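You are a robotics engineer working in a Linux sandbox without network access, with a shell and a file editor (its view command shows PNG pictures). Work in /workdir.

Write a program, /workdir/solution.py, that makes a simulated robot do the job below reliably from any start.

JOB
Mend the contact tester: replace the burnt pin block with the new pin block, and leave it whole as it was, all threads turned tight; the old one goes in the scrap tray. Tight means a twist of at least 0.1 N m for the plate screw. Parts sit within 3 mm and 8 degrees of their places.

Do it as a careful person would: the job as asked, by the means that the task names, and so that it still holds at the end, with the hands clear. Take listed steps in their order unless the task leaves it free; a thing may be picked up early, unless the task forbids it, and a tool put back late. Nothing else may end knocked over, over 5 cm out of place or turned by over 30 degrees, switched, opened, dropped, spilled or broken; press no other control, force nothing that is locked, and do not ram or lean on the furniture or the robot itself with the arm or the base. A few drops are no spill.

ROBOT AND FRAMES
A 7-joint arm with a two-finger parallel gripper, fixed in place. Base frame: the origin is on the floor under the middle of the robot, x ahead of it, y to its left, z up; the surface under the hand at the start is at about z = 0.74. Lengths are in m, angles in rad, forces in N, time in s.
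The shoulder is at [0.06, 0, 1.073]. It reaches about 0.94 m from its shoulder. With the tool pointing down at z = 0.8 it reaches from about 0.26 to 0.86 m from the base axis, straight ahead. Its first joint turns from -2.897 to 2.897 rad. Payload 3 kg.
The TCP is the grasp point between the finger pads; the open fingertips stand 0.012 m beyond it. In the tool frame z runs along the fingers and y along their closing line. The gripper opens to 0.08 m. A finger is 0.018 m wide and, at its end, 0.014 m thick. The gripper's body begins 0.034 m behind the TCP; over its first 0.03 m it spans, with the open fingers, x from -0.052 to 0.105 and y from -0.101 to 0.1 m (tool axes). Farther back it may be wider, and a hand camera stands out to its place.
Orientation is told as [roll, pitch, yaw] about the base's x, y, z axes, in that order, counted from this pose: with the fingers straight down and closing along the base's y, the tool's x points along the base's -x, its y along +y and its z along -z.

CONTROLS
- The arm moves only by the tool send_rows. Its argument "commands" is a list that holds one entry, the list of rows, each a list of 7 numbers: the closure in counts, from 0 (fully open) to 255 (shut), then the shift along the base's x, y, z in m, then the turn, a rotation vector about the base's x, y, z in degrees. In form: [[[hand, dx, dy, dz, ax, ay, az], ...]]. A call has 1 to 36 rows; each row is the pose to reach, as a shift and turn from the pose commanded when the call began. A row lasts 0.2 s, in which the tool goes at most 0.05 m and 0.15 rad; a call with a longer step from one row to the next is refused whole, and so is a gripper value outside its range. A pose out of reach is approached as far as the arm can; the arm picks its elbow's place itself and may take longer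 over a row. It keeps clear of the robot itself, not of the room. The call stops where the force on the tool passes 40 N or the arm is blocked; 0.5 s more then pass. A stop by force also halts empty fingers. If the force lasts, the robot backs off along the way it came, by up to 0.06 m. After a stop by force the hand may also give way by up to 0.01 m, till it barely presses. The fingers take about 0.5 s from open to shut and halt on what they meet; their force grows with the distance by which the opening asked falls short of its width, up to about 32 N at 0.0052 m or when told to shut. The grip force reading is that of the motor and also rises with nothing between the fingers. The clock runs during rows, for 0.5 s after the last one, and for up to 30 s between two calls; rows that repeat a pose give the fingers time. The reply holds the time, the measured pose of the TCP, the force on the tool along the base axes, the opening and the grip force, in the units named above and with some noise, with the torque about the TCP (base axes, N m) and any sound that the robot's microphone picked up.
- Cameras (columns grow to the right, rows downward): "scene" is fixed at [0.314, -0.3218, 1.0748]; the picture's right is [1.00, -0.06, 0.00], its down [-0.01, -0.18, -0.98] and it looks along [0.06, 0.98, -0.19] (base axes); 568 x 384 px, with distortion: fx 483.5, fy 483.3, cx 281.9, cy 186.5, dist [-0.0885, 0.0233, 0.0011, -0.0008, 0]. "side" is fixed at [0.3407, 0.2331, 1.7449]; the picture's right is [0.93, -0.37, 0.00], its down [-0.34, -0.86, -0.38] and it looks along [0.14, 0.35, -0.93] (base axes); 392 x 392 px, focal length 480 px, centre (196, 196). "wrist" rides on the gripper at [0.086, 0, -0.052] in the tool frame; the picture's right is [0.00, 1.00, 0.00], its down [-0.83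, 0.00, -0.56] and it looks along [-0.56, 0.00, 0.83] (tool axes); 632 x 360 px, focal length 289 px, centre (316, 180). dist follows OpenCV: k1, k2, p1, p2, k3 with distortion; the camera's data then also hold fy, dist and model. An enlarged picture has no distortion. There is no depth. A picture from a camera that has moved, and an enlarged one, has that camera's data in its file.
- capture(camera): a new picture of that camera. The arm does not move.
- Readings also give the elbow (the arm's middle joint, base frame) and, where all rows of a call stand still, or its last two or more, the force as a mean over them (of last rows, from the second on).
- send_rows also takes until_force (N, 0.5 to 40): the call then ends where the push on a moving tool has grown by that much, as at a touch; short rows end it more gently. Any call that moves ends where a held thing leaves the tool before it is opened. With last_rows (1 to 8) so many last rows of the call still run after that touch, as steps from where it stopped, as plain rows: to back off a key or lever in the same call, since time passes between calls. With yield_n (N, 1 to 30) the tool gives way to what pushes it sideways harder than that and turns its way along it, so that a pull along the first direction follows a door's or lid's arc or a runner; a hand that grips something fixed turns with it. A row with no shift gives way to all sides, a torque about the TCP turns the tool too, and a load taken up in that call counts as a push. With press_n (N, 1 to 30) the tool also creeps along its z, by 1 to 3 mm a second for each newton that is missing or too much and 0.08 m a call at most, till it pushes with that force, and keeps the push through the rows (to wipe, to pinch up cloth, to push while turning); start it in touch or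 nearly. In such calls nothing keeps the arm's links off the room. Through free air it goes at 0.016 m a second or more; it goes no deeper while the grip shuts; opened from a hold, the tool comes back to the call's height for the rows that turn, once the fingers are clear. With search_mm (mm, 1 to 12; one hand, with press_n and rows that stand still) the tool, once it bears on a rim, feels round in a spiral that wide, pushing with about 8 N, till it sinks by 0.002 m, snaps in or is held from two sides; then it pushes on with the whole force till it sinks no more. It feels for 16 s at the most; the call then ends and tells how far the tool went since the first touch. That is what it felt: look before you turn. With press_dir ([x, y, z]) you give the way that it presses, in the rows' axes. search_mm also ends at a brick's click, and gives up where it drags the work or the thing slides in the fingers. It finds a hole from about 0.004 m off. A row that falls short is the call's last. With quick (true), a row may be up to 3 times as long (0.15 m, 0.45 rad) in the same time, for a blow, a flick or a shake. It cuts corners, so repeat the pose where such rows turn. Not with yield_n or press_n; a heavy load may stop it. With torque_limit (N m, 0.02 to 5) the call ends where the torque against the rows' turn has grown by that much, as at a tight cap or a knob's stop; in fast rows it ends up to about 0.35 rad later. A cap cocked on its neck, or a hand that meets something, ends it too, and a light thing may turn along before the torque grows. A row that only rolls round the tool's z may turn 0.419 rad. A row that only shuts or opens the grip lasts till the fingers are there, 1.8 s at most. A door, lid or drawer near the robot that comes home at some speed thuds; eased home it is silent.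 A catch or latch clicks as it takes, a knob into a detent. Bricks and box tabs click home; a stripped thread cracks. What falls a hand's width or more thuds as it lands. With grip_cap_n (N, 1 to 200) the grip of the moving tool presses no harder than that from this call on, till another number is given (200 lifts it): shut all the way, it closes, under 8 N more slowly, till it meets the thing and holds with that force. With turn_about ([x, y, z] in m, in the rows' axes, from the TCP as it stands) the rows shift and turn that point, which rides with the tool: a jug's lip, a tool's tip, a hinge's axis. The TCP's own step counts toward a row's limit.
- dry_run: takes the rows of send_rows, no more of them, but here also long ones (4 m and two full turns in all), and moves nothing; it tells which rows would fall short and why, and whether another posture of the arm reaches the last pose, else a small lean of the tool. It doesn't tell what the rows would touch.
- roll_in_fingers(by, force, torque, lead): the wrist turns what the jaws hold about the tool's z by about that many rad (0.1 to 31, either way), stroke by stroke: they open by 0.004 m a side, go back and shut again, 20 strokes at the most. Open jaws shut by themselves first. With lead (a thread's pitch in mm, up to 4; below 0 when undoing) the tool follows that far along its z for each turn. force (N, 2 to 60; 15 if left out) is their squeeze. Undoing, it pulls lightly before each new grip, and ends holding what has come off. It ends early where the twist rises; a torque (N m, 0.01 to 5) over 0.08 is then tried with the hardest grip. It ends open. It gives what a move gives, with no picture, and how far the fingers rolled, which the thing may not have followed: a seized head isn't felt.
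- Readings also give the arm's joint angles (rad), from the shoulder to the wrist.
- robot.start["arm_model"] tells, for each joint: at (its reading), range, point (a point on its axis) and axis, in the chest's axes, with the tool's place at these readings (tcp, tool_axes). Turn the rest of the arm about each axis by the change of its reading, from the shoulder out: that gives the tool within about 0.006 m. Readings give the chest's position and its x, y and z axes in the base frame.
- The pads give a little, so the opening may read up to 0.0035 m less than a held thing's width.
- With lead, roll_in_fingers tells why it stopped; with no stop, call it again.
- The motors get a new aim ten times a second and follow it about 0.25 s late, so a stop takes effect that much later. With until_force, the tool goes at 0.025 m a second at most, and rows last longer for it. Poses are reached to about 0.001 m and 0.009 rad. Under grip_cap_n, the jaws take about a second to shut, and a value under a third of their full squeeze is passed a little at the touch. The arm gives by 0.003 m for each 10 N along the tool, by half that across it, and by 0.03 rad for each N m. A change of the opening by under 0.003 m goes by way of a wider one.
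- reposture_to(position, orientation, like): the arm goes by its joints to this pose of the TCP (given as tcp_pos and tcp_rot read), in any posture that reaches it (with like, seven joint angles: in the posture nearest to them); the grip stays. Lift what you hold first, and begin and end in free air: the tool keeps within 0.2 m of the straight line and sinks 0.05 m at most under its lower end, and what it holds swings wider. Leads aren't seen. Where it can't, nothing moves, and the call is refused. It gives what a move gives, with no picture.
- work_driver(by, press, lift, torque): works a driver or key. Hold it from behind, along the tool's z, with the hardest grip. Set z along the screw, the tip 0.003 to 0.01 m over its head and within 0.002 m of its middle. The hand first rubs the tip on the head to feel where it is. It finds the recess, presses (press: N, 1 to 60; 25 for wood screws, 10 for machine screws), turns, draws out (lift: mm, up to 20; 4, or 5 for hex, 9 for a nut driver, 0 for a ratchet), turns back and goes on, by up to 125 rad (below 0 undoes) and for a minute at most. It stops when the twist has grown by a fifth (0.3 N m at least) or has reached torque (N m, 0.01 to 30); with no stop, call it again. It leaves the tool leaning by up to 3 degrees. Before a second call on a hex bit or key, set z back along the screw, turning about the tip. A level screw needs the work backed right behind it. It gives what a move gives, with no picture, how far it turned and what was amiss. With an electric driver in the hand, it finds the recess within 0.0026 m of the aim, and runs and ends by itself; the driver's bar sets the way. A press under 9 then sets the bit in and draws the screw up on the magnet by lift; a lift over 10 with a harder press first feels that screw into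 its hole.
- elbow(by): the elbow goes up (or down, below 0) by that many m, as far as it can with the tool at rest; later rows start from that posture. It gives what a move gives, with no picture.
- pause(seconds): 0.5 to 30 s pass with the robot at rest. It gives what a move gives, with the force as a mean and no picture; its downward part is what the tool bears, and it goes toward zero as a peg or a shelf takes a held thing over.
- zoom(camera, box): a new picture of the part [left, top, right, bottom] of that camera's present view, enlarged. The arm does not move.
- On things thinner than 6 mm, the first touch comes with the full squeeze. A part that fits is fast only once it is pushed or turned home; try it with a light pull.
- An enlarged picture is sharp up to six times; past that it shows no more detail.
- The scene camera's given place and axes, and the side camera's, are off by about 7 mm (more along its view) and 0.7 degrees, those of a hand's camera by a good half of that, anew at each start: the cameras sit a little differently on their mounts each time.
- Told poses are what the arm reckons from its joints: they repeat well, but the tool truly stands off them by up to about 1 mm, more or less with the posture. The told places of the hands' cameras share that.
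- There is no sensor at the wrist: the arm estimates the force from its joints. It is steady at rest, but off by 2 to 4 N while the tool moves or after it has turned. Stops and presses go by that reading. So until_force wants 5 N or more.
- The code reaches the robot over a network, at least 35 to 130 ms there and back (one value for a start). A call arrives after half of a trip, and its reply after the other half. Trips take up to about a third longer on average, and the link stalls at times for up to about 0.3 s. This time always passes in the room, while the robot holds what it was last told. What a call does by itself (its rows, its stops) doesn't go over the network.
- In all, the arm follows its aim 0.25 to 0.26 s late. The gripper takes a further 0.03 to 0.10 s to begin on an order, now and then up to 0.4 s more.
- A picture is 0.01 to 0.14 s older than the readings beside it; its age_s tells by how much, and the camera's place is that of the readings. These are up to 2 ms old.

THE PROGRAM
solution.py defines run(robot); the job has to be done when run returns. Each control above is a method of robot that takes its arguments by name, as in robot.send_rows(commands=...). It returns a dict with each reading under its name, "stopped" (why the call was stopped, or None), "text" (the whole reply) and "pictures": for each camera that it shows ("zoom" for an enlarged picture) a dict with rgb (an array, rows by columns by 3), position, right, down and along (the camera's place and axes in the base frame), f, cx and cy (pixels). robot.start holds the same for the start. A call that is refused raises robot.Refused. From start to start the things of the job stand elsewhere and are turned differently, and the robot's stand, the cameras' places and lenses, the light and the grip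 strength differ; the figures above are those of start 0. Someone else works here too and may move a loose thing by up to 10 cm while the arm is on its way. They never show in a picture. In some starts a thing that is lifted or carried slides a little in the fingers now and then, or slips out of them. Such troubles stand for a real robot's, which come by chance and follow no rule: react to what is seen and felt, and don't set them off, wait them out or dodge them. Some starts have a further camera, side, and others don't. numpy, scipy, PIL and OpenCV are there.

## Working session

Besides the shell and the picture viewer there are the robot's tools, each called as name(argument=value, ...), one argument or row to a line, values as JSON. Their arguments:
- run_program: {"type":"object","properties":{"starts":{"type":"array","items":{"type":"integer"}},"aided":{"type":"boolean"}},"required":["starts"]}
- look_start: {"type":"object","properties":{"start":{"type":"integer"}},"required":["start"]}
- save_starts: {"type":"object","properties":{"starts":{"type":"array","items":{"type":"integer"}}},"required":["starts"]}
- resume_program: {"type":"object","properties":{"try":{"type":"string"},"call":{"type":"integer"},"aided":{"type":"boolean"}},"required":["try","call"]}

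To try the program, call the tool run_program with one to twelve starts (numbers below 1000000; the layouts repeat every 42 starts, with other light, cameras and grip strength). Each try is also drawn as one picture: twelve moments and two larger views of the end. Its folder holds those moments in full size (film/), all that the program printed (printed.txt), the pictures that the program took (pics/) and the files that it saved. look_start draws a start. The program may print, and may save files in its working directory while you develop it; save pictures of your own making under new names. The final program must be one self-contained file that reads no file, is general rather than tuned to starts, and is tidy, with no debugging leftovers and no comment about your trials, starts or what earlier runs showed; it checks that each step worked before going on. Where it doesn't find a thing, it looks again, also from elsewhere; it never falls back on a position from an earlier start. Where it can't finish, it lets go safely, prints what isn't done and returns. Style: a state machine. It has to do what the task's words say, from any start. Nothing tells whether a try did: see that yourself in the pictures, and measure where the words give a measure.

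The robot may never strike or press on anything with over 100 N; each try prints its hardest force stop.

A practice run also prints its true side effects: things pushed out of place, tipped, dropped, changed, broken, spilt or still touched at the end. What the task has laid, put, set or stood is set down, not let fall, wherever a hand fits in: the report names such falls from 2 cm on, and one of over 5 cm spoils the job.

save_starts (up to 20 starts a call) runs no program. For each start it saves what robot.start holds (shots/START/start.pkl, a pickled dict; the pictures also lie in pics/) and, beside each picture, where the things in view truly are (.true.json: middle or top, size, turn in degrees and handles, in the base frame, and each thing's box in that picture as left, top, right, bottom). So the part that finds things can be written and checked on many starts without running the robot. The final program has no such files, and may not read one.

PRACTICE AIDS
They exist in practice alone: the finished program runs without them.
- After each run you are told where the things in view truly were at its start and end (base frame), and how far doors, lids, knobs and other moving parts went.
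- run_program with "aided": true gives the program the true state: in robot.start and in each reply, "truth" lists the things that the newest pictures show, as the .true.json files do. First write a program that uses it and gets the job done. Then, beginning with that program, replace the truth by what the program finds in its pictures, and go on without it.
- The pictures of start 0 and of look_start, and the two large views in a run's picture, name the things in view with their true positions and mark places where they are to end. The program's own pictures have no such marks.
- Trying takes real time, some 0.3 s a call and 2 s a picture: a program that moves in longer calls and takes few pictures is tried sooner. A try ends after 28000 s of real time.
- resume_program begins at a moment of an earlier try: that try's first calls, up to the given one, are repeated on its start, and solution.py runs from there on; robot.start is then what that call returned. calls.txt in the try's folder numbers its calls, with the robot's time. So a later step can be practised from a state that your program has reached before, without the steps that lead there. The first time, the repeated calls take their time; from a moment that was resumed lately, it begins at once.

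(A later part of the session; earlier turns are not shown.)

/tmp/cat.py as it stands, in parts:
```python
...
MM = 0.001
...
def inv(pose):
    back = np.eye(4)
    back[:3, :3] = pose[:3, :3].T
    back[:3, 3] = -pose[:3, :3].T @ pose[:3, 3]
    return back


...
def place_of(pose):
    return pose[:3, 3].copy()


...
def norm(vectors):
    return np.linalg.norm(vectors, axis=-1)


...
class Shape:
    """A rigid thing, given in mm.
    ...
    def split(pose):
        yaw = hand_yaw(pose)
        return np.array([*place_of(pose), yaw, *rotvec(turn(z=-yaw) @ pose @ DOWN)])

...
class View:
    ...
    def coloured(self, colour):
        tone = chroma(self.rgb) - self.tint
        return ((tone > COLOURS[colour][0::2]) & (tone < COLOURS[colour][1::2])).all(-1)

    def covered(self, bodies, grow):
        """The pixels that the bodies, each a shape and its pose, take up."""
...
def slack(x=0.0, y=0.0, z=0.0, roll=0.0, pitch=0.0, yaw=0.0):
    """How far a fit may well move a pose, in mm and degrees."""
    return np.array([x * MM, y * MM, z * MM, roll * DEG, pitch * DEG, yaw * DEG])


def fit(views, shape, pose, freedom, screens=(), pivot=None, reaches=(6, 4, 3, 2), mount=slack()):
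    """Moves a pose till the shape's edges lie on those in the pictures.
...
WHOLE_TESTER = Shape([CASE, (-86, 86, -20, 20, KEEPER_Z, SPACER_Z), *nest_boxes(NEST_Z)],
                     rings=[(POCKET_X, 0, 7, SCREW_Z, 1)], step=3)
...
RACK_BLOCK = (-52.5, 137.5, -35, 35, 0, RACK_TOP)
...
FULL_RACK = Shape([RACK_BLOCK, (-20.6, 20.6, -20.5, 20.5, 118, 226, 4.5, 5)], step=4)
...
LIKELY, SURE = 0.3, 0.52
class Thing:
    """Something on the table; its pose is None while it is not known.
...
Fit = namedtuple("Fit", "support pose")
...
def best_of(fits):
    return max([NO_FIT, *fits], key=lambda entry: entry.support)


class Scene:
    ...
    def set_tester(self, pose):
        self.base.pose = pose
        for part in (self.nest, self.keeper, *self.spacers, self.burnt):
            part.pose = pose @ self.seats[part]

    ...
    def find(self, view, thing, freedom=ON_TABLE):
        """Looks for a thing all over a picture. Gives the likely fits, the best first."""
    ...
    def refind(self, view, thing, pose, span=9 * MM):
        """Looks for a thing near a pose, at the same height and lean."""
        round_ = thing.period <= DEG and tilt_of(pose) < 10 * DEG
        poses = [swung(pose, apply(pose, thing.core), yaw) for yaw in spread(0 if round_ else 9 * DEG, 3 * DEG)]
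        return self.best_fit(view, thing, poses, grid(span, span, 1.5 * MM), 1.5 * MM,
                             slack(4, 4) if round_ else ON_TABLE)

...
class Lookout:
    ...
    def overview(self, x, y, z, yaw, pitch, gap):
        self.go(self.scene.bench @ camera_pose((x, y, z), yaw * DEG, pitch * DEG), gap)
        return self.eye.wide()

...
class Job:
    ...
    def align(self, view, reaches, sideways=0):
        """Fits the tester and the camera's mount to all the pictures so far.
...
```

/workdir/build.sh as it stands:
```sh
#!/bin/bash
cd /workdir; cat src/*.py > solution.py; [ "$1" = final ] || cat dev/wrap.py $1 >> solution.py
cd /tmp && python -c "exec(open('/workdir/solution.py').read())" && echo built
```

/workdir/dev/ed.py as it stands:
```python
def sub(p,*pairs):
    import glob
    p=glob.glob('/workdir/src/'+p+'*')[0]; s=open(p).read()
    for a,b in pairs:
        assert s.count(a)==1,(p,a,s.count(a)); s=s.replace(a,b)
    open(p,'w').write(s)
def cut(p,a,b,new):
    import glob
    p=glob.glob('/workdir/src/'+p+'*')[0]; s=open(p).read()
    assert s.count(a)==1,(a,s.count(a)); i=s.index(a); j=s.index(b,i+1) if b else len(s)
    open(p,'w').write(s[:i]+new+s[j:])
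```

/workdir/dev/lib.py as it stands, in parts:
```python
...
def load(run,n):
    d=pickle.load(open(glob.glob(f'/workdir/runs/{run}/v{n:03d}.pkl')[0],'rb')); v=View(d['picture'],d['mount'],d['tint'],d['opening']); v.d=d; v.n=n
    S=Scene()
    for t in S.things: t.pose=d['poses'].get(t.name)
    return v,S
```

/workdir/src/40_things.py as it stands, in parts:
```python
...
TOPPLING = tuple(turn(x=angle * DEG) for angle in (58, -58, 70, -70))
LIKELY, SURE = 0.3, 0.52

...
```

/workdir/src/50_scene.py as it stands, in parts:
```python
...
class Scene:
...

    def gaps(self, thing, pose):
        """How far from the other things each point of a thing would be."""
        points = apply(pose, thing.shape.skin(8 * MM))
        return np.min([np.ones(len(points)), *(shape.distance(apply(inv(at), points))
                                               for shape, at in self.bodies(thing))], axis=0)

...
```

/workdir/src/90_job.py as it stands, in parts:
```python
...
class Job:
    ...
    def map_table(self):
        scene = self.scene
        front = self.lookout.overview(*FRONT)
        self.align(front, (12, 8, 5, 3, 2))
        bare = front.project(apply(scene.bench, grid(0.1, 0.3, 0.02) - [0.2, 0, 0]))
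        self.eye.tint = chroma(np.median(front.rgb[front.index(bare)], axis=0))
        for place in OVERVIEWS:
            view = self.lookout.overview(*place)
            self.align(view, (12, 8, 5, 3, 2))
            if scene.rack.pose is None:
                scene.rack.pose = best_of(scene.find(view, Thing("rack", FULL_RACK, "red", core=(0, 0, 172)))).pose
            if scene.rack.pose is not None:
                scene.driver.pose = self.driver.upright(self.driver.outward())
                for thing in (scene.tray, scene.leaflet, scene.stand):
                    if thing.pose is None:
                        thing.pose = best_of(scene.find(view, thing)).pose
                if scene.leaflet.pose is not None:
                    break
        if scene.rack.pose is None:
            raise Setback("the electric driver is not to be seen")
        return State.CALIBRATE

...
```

View /workdir/pics/a.png

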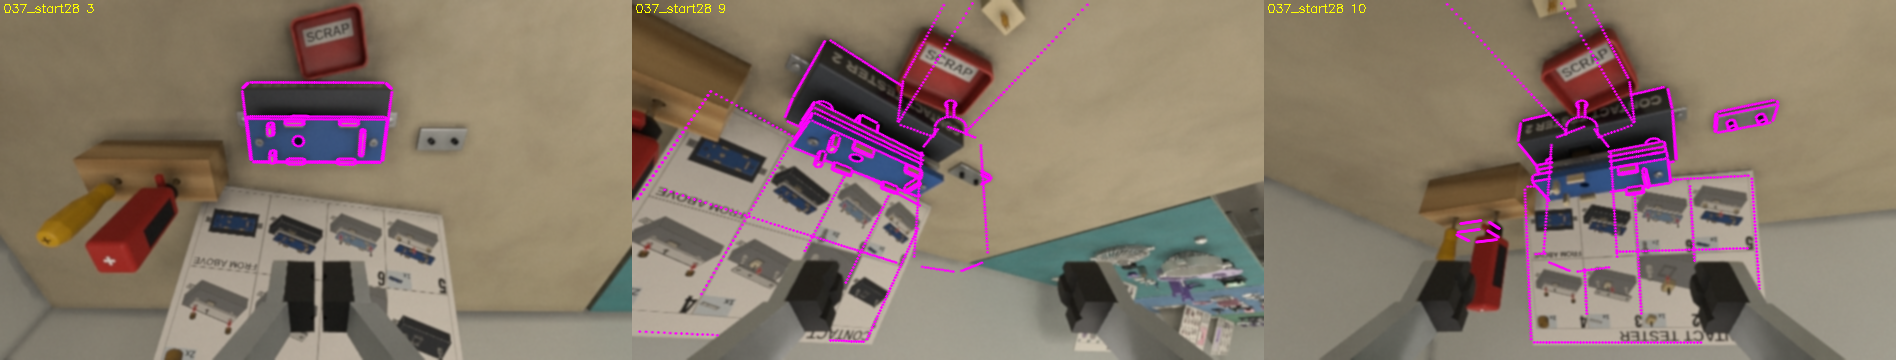

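```bash
cd /workdir/dev; cat > /tmp/t.py <<'E'
from lib import *
seen=set()
for d in sorted(glob.glob('/workdir/runs/0[23]*_start*'),reverse=True):
    s=d.split('start')[1]
    if s in seen or not os.path.exists(d+'/v003.pkl') or os.path.basename(d)<'023': continue
    seen.add(s); v,S=load(os.path.basename(d),3)
    if S.base.pose is None: continue
    S.set_tester(fit([v],WHOLE_TESTER,S.base.pose,slack(20,20,3,0,0,5),reaches=(12,8,5,3,2),mount=slack(0,5,5,.6,.6,.6)))
    o=[]
    for f in S.find(v,Thing("rack", FULL_RACK, "red", core=(0, 0, 172))):
        p=place_of(inv(S.base.pose)@f.pose)/MM; ok=norm(p[:2]-[202.5,70])<20
        o.append('%s%.2f/%.2f'%('+' if ok else 'X',f.support,S.refind(v,S.rack,f.pose).support))
    print(s,*o,end=' | ',flush=True)
E
./P /tmp/t.py; cd ..; for d in runs/03[24]_*; do grep -h "FIT" $d/log.txt | grep -E "driver rack|leaflet" | awk '{printf "%s:%s ", substr($4,1,1), ($4=="leaflet")?$5:$6}' | cut -c1-60; echo; done | grep .
```

```text
4 +0.85/0.78 | 39 +0.82/0.81 | 38 +0.76/0.73 | 37 +0.76/0.74 | 31 +0.82/0.78 | 28 +0.65/0.64 X0.56/0.46 | 25 +0.90/0.83 | 16 +0.75/0.77 | 22 +0.70/0.69 | 73 +0.80/0.77 | 72 +0.86/0.78 | 71 +0.78/0.74 | 70 +0.78/0.76 X0.66/0.48 | 69 +0.83/0.78 | 68 +0.88/0.80 | 67 +0.87/0.79 | 66 +0.82/0.78 X0.61/0.66 | 65 +0.88/0.80 X0.49/0.51 | 64 +0.81/0.79 | 62 +0.74/0.69 | 60 +0.78/0.80 | 9 +0.79/0.76 | 8 +0.87/0.79 | 7 +0.82/0.74 X0.46/0.38 | 6 +0.77/0.75 | 5 +0.69/0.69 | 3 +0.87/0.78 X0.59/0.58 | 2 +0.88/0.80 | 18 +0.79/0.77 | 17 +0.81/0.77 | 1 +0.79/0.77 | 0 +0.83/0.77 | 58 +0.88/0.81 | 52 +0.88/0.80 | 51 +0.80/0.77 | 50 +0.79/0.81 | 49 +0.74/0.70 X0.48/0.36 | 48 +0.73/0.76 | 47 +0.81/0.77 | 46 +0.71/0.78 | 45 +0.87/0.77 X0.38/0.40 | 44 +0.76/0.75 | 43 +0.86/0.77 | 42 +0.82/0.78 | 20 +0.81/0.79 | 21 +0.78/0.81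 | 63 +0.83/0.77 | 61 +0.84/0.76 X0.49/0.55 | 59 +0.86/0.78 | 57 +0.81/0.79 | 56 +0.87/0.79 | 55 +0.74/0.77 | 54 +0.72/0.71 | 53 +0.79/0.76 | 10 +0.76/0.72 | 36 +0.79/0.76 | 35 +0.78/0.80 | 34 +0.76/0.73 X0.38/0.25 | l:0.73 l:0.21 l:0.18 d:0.80 l:0.66 d:0.95 d:0.85 d:0.93 d:0.
l:0.47 l:0.12 l:0.21 d:0.82 l:0.61 d:0.93 d:0.88 d:0.96 d:0.
l:0.41 l:0.07 d:0.81 l:0.62 d:0.92 d:0.84 d:0.94 d:0.88 d:0.
l:0.63 l:0.26 l:0.15 d:0.83 l:0.61 d:0.94 d:0.91 d:0.94 d:0.
l:0.71 l:0.16 l:0.24 d:0.83 l:0.58 d:0.91 d:0.85 d:0.91 d:0.
l:0.62 l:0.14 l:0.21 d:0.82 l:0.64 d:0.92 d:0.89 d:0.96 d:0.
l:0.68 l:0.20 l:0.19 d:0.83 l:0.60 d:0.95 d:0.91 d:0.96 d:0.
l:0.67 l:0.23 d:0.84 l:0.67 d:0.94 d:0.89 d:0.95 d:0.91 d:0.
l:0.65 l:0.11 d:0.86 l:0.64 d:0.93 d:0.90 d:0.95 d:0.90 d:0.
l:0.48 l:0.43 l:0.24 d:0.81 l:0.48 d:0.94 d:0.90 d:0.96 d:0.
l:0.73 l:0.19 d:0.84 l:0.65 d:0.95 d:0.92 d:0.95 d:0.93 d:0.
l:0.62 l:0.16 d:0.83 l:0.60 d:0.94 d:0.92 d:0.96 d:0.91 d:0.
l:0.68 l:0.14 l:0.34 d:0.83 l:0.63 d:0.94 d:0.91 d:0.94 d:0.
l:0.74 l:0.14 d:0.84 l:0.61 d:0.92 d:0.86 d:0.92 d:0.90 d:0.
l:0.50 l:0.14 l:0.13 d:0.84 l:0.52 d:0.93 d:0.91 d:0.96 d:0.
l:0.73 l:0.11 d:0.85 l:0.59 d:0.94 d:0.89 d:0.96 d:0.91 d:0.
l:0.75 l:0.23 l:0.15 d:0.85 l:0.67 d:0.94 d:0.92 d:0.97 d:0.
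l:0.51 l:0.36 l:0.18 d:0.85 l:0.62 d:0.91 d:0.89 d:0.90 d:0.
l:0.58 l:0.10 l:0.19 d:0.84 l:0.56 d:0.93 d:0.91 d:0.94 d:0.
l:0.67 l:0.10 l:0.25 d:0.86 l:0.71 d:0.93 d:0.91 d:0.92 d:0.
l:0.61 l:0.13 l:0.52 d:0.80 l:0.59 d:0.92 d:0.88 d:0.92 d:0.
l:0.47 l:0.14 d:0.83 l:0.55 d:0.91 d:0.90 d:0.93 d:0.90 d:0.
l:0.58 l:0.17 d:0.83 l:0.61 d:0.94 d:0.91 d:0.96 d:0.91 d:0.
l:0.53 l:0.15 l:0.20 d:0.82 l:0.74 d:0.95 d:0.89 d:0.97 d:0.
```

```bash
cd /workdir/dev; cat > /tmp/t.py <<'E'
from lib import *
for r in '037_28 034_70 034_66 034_65 033_7 033_3 032_49 032_45 025_61 023_34 037_38 037_4 037_37 037_16 034_62 032_46 033_5'.split():
    vs=[]
    for n in (2,3):
        v,S=load(r.replace('_','_start'),n); vs.append(v)
    vs[0].tint=vs[1].tint; vs[0].pose=vs[0].told@vs[1].d['mount']
    S.set_tester(fit(vs,WHOLE_TESTER,S.base.pose,slack(20,20,3,0,0,5),reaches=(12,8,5,3,2),mount=slack(0,5,5,.6,.6,.6)))
    o=[]
    for f in S.find(v,Thing("rack", FULL_RACK, "red", core=(0, 0, 172))):
        p=place_of(inv(S.base.pose)@f.pose)/MM; ok=norm(p[:2]-[202.5,70])<20
        m=v.covered([(Shape([RACK_BLOCK]),f.pose)],0)
        o.append('%s%.2f/front%.2f/brown%.2f'%('+' if ok else 'X',f.support,S.refind(vs[0],S.rack,f.pose).support,v.coloured('brown')[m].mean()))
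    print(r,*o,flush=True)
E
./P /tmp/t.py
```

```text
037_28 +0.77/front0.86/brown0.83 X0.68/front0.27/brown0.00
034_70 +0.81/front0.89/brown0.82 X0.62/front0.30/brown0.00
034_66 +0.82/front0.84/brown0.82 X0.73/front0.35/brown0.00
034_65 +0.83/front0.88/brown0.84 X0.47/front0.28/brown0.00
033_7 +0.81/front0.87/brown0.82 X0.46/front0.24/brown0.00
033_3 +0.83/front0.92/brown0.82 X0.69/front0.32/brown0.00
032_49 +0.77/front0.82/brown0.83 X0.48/front0.23/brown0.00
032_45 +0.86/front0.89/brown0.84
025_61 +0.80/front0.83/brown0.82 X0.44/front0.29/brown0.00
023_34 +0.83/front0.82/brown0.83 X0.35/front0.11/brown0.00
037_38 +0.75/front0.83/brown0.82
037_4 +0.84/front0.86/brown0.83
037_37 +0.78/front0.88/brown0.83
037_16 +0.82/front0.85/brown0.85
034_62 +0.82/front0.82/brown0.84
032_46 +0.71/front0.74/brown0.82
033_5 +0.71/front0.67/brown0.81
```

```bash
cd /workdir; for d in runs/03[234]_* runs/025_*; do echo -n "${d##*start}: "; grep -h "FIT" $d/log.txt | grep -E "screw stand" | awk '{printf "%s ", $6}' | cut -c1-60| tr '\n' ' '; echo -n '| '; done
```

```text
42: 0.83 0.49 0.09 0.18 0.10 0.86  | 43: 0.89 0.00 0.20 0.23 0.16 0.83  | 44: 0.27 0.76 0.75 0.08 0.73  | 45: 0.71 0.00 0.17 0.10 0.08 0.72  | 46: 0.49 0.42 0.14 0.07 0.05 0.65  | 47: 0.87 0.33 0.49 0.50 0.06 0.86  | 48: 0.72 0.25 0.14 0.15 0.05 0.72  | 49: 0.74 0.22 0.41 0.05 0.09 0.82  | 50: 0.72 0.25 0.13 0.04 0.23 0.62  | 51: 0.74 0.46 0.24 0.38 0.18 0.77  | 52: 0.69 0.30 0.42 0.65 0.06 0.78  | 58: 0.31 0.88 0.51 0.05 0.04 0.89  | 0: 0.86 0.59 0.29 0.06 0.16 0.83  | 1: 0.74 0.07 0.51 0.43 0.00 0.72  | 16: 0.31 0.87 0.21 0.00 0.08 0.83  | 17: 0.87 0.27 0.30 0.16 0.18 0.89  | 18: 0.75 0.41 0.69 0.18 0.03 0.78  | 2: 0.69 0.35 0.00 0.07 0.69  | 3: 0.75 0.34 0.22 0.10 0.24 0.72  | 5: 0.87 0.31 0.00 0.08 0.17 0.82  | 6: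 0.66 0.38 0.35 0.16 0.07 0.65  | 7: 0.42 0.24 0.79 0.12 0.31 0.68  | 8: 0.82 0.49 0.14 0.52 0.06 0.84  | 9: 0.85 0.36 0.71 0.00 0.58 0.85  | 60: 0.82 0.42 0.37 0.21 0.05 0.74  | 62: 0.77 0.25 0.37 0.03 0.19 0.66  | 64: 0.28 0.90 0.50 0.56 0.90  | 65: 0.64 0.59 0.41 0.38 0.05 0.77  | 66: 0.35 0.72 0.28 0.04 0.08 0.70  | 67: 0.81 0.29 0.22 0.26 0.84  | 68: 0.88 0.27 0.28 0.11 0.22 0.83  | 69: 0.32 0.88 0.15 0.18 0.20 0.88  | 70: 0.85 0.42 0.35 0.04 0.42 0.85  | 71: 0.78 0.33 0.08 0.24 0.04 0.81  | 72: 0.26 0.89 0.09 0.18 0.19 0.84  | 73: 0.19 0.76 0.30 0.51 0.46 0.84  | 37: 0.64 0.37 0.64 0.17 0.46  | 38: 0.67 0.27 0.10 0.45 0.06 0.65  | 53: 0.52 0.27 0.45 0.06 0.27 0.52  | 54: 0.55 0.06 0.00 0.12 0.51 0.68  | 55: 0.75 0.52 0.03 0.15 0.04 0.56  | 56: 0.38 0.67 0.36 0.00 0.18 0.74  | 57: 0.84 0.32 0.24 0.05 0.60 0.85  | 59: 0.66 0.21 0.21 0.38 0.63  | 6: 0.59 0.34 0.45 0.13 0.05 0.67  | 61: 0.25 0.86 0.07 0.41 0.18 0.84  | 63: 0.23 0.89 0.05 0.18 0.05 0.88  | 8: 0.87 0.36 0.35 0.10 0.05 0.81  | 
```

```bash
cd /workdir; for r in 032_44 032_52 033_18 033_9 034_65 025_37 025_57 025_53 025_54 033_0 034_64; do echo $r $(./L $r 'FIT 3 screw stand 0.[5-9]|FIT 3 screw stand 0.4[5-9]' | cut -d' ' -f7-11) BLOCK $(./L $r 'RIGHT_WAY' | head -1| cut -d' ' -f5-7); done
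```

```text
032_44 0.76 [-195.3 30.6 1.9] y-179.4 0.75 [-195.3 30.7 1.9] y-179.2 BLOCK '[-127.2 -115.2 -0.
032_52 0.69 [-195. 28.5 1.5] y-179.3 0.65 [ 89.4 -20.6 1.5] BLOCK '[-269.8 -28.9 0.1]
033_18 0.75 [-195.1 29. 1.4] y-179.1 0.69 [-195.3 29.3 1.4] y-178.0 BLOCK '[-14.9 86.2 0.2]
033_9 0.85 [-194. 27.8 3.7] y179.9 0.71 [ 74.4 144. 3.7] 0.58 [164.6 66.3 3.7] y87.3 BLOCK '[ 22.6 -149.1
034_65 0.64 [-194.9 27.9 1.5] y179.6 0.59 [ -87. -168.4 1.5] BLOCK '[ -96.8 -145.9
025_37 0.64 [-193.9 28.5 4.2] y-179.5 0.64 [-193.9 28.5 4.2] y-179.5 0.46 [124.4 104.7 4.2] y72.8 BLOCK
025_57 0.84 [-195.7 29.8 0. ] 0.60 [166.8 70.6 0. ] BLOCK '[-197.3 -57.2 -0.2]
025_53 0.52 [-193.4 27.7 3.7] y-178.8 0.45 [-81.8 221. 3.7] y-170.6 BLOCK '[-177. -57.3 0.6]
025_54 0.55 [-193.2 26.4 4.2] y179.3 0.51 [-71.5 -42.2 4.2] y170.1 BLOCK '[-60. 141.4 -0.7]
033_0 0.86 [-194.9 29.1 1.8] y-178.9 0.59 [-183.3 -158.9 1.8] y100.4 BLOCK '[-180.8 -139.6 0.3]
034_64 0.90 [-195.2 30. 0.4] y179.6 0.50 [201.4 -77. 0.4] y179.5 0.56 [167.1 71.2 0.4] y87.5 BLOCK '[-312. 7.4 -0.2]
```

```bash
cd /workdir/dev; cat > /tmp/t.py <<'E'
from lib import *
for r in '032_52 033_9 034_65 025_37 025_57 025_53 025_54 033_0 034_64 032_46 025_6 037_28 034_66 037_38 033_3'.split():
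    vs=[]
    for n in (1,2,3):
        v,S=load(r.replace('_','_start'),n); vs.append(v)
    for w in vs: w.tint=v.tint; w.pose=w.told@v.d['mount']
    S.set_tester(fit(vs,WHOLE_TESTER,S.base.pose,slack(20,20,3,0,0,5),reaches=(12,8,5,3,2),mount=slack(0,5,5,.6,.6,.6)))
    o=[]
    for th,g in [(S.rack,Thing("rack", FULL_RACK, "red", core=(0, 0, 172))),(S.tray,S.tray),(S.leaflet,S.leaflet),(S.stand,S.stand)]:
        best=0;fs=S.find(v,g); o.append('|'+th.name[-4:])
        for f in fs:
            p=place_of(inv(S.base.pose)@f.pose)/MM; s=[S.refind(w,th,f.pose).support for w in vs[:2]]
            o.append('(%d,%d)%d/%d/%d'%(p[0],p[1],100*f.support,100*s[0],100*s[1]))
            if f.support+max(s)>best: best=f.support+max(s); P=f.pose
        if fs: th.pose=P
    print(r,*o,flush=True)
E
./P /tmp/t.py
```

```text
032_52 |rack (201,68)81/81/87 |tray (-100,-131)67/54/53 (389,268)41/5/0 |flet (33,209)72/61/0 |tand (-194,28)69/86/74 (-92,-109)41/27/36 (-273,-4)30/24/24
033_9 |rack (201,67)74/74/69 |tray (198,-62)71/90/73 (388,270)36/3/0 |flet (-119,90)54/59/54 (296,117)34/24/8 |tand (-194,27)84/81/91 (74,144)71/46/60 (10,-165)35/24/31
034_65 |rack (201,68)86/81/81 (0,-125)48/30/29 |tray (3,-131)80/54/50 (396,263)38/11/0 |flet (66,212)73/58/0 |tand (-194,27)63/83/82 (-87,-168)59/24/24 (-24,-125)41/35/49 (27,-111)37/42/37
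025_37 |rack (201,68)68/71/79 |tray (198,-62)66/54/74 (399,266)38/33/0 |flet (-79,77)60/60/30 |tand (-193,28)64/73/71 (-212,46)33/34/0
025_57 |rack (202,69)87/81/78 |tray (193,-52)74/57/72 (392,275)35/11/0 |flet (-38,237)55/76/0 (273,229)37/36/0 |tand (-195,29)84/82/90 (235,-57)35/30/29 (-216,-49)32/33/35
025_53 |rack (201,68)69/68/66 |tray (198,-62)66/73/55 (393,262)39/15/0 |flet (90,189)59/59/0 (-68,79)32/18/8 |tand (-193,27)52/67/59 (412,307)30/11/0
025_54 |rack (200,68)73/71/78 |tray (198,-63)67/79/63 (388,256)35/5/0 |flet (133,154)60/63/38 |tand (-193,26)55/73/26 (407,300)33/0/0
033_0 |rack (202,68)83/80/84 |tray (199,-62)74/84/82 (402,273)32/4/0 |flet (-30,202)54/67/16 (289,214)37/24/0 |tand (-194,29)85/85/88 (-183,-158)59/23/29
034_64 |rack (203,69)87/80/91 |tray (193,-52)83/57/83 (406,269)43/13/0 |flet (-102,216)50/58/0 |tand (-195,30)90/86/92 (201,-77)50/32/40
032_46 |rack (201,68)74/74/77 |tray (198,-62)66/76/68 (386,263)44/0/0 |flet (-43,156)71/81/47 (278,227)32/22/0 |tand (-195,30)49/61/71
025_6 |rack (201,68)79/77/89 |tray (191,-52)70/56/74 (402,267)36/0/0 |flet (84,208)56/73/4 |tand (-194,29)64/77/58 (219,-57)35/28/31 (-115,-67)32/30/43
037_28 |rack (-10,-122)74/35/28 (201,68)71/75/82 |tray (-16,-100)55/66/64 (389,265)31/0/0 |flet (-19,146)68/62/50 |tand (-193,27)51/70/52 (-9,-126)34/45/45
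034_66 |rack (201,68)82/82/86 (0,-128)71/32/34 |tray (9,-94)77/63/70 (391,259)34/0/0 |flet (-64,190)75/55/0 |tand (-194,27)71/85/80 (-54,-92)34/42/38
037_38 |rack (201,69)67/72/72 |tray (198,-62)64/83/69 (404,174)34/16/0 |flet (-90,244)61/65/0 |tand (-195,30)74/63/80
033_3 |rack (201,68)80/82/91 (9,-130)43/25/30 |tray (16,-122)79/62/70 (397,271)38/6/0 |flet (-37,183)77/59/4 (277,213)32/30/3 |tand (-194,28)74/85/76 (-4,-102)33/47/56
```

```bash
cd /workdir/dev; cat > /tmp/e.py <<'E'
from ed import *
sub('40',('LIKELY, SURE = 0.3, 0.52','LIKELY, FAIR, SURE = 0.3, 0.44, 0.52'))
sub('50',('''    def gaps(self, thing, pose):''','''    def find_twice(self, views, thing, guise=None):
        """A thing's pose in the last picture if one of the others bears it out too, else None."""
        fits = [Fit(min(support, max(self.refind(view, thing, pose).support for view in views[:-1])), pose)
                for support, pose in self.find(views[-1], guise or thing)]
        return best_of(found for found in fits if found.support > FAIR).pose

    def gaps(self, thing, pose):'''))
sub('90',('''best_of(scene.find(view, Thing("rack", FULL_RACK, "red", core=(0, 0, 172)))).pose''',
'''scene.find_twice(self.views, scene.rack, Thing("rack", FULL_RACK, "red", core=(0, 0, 172)))'''),
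('''thing.pose = best_of(scene.find(view, thing)).pose''','''thing.pose = scene.find_twice(self.views, thing)'''),
('''            view = self.lookout.overview(*place)
            self.align(view, (12, 8, 5, 3, 2))
''','''            self.align(self.lookout.overview(*place), (12, 8, 5, 3, 2))
'''))
E
./P /tmp/e.py; cd ..; ./build.sh
```

```text
built
```

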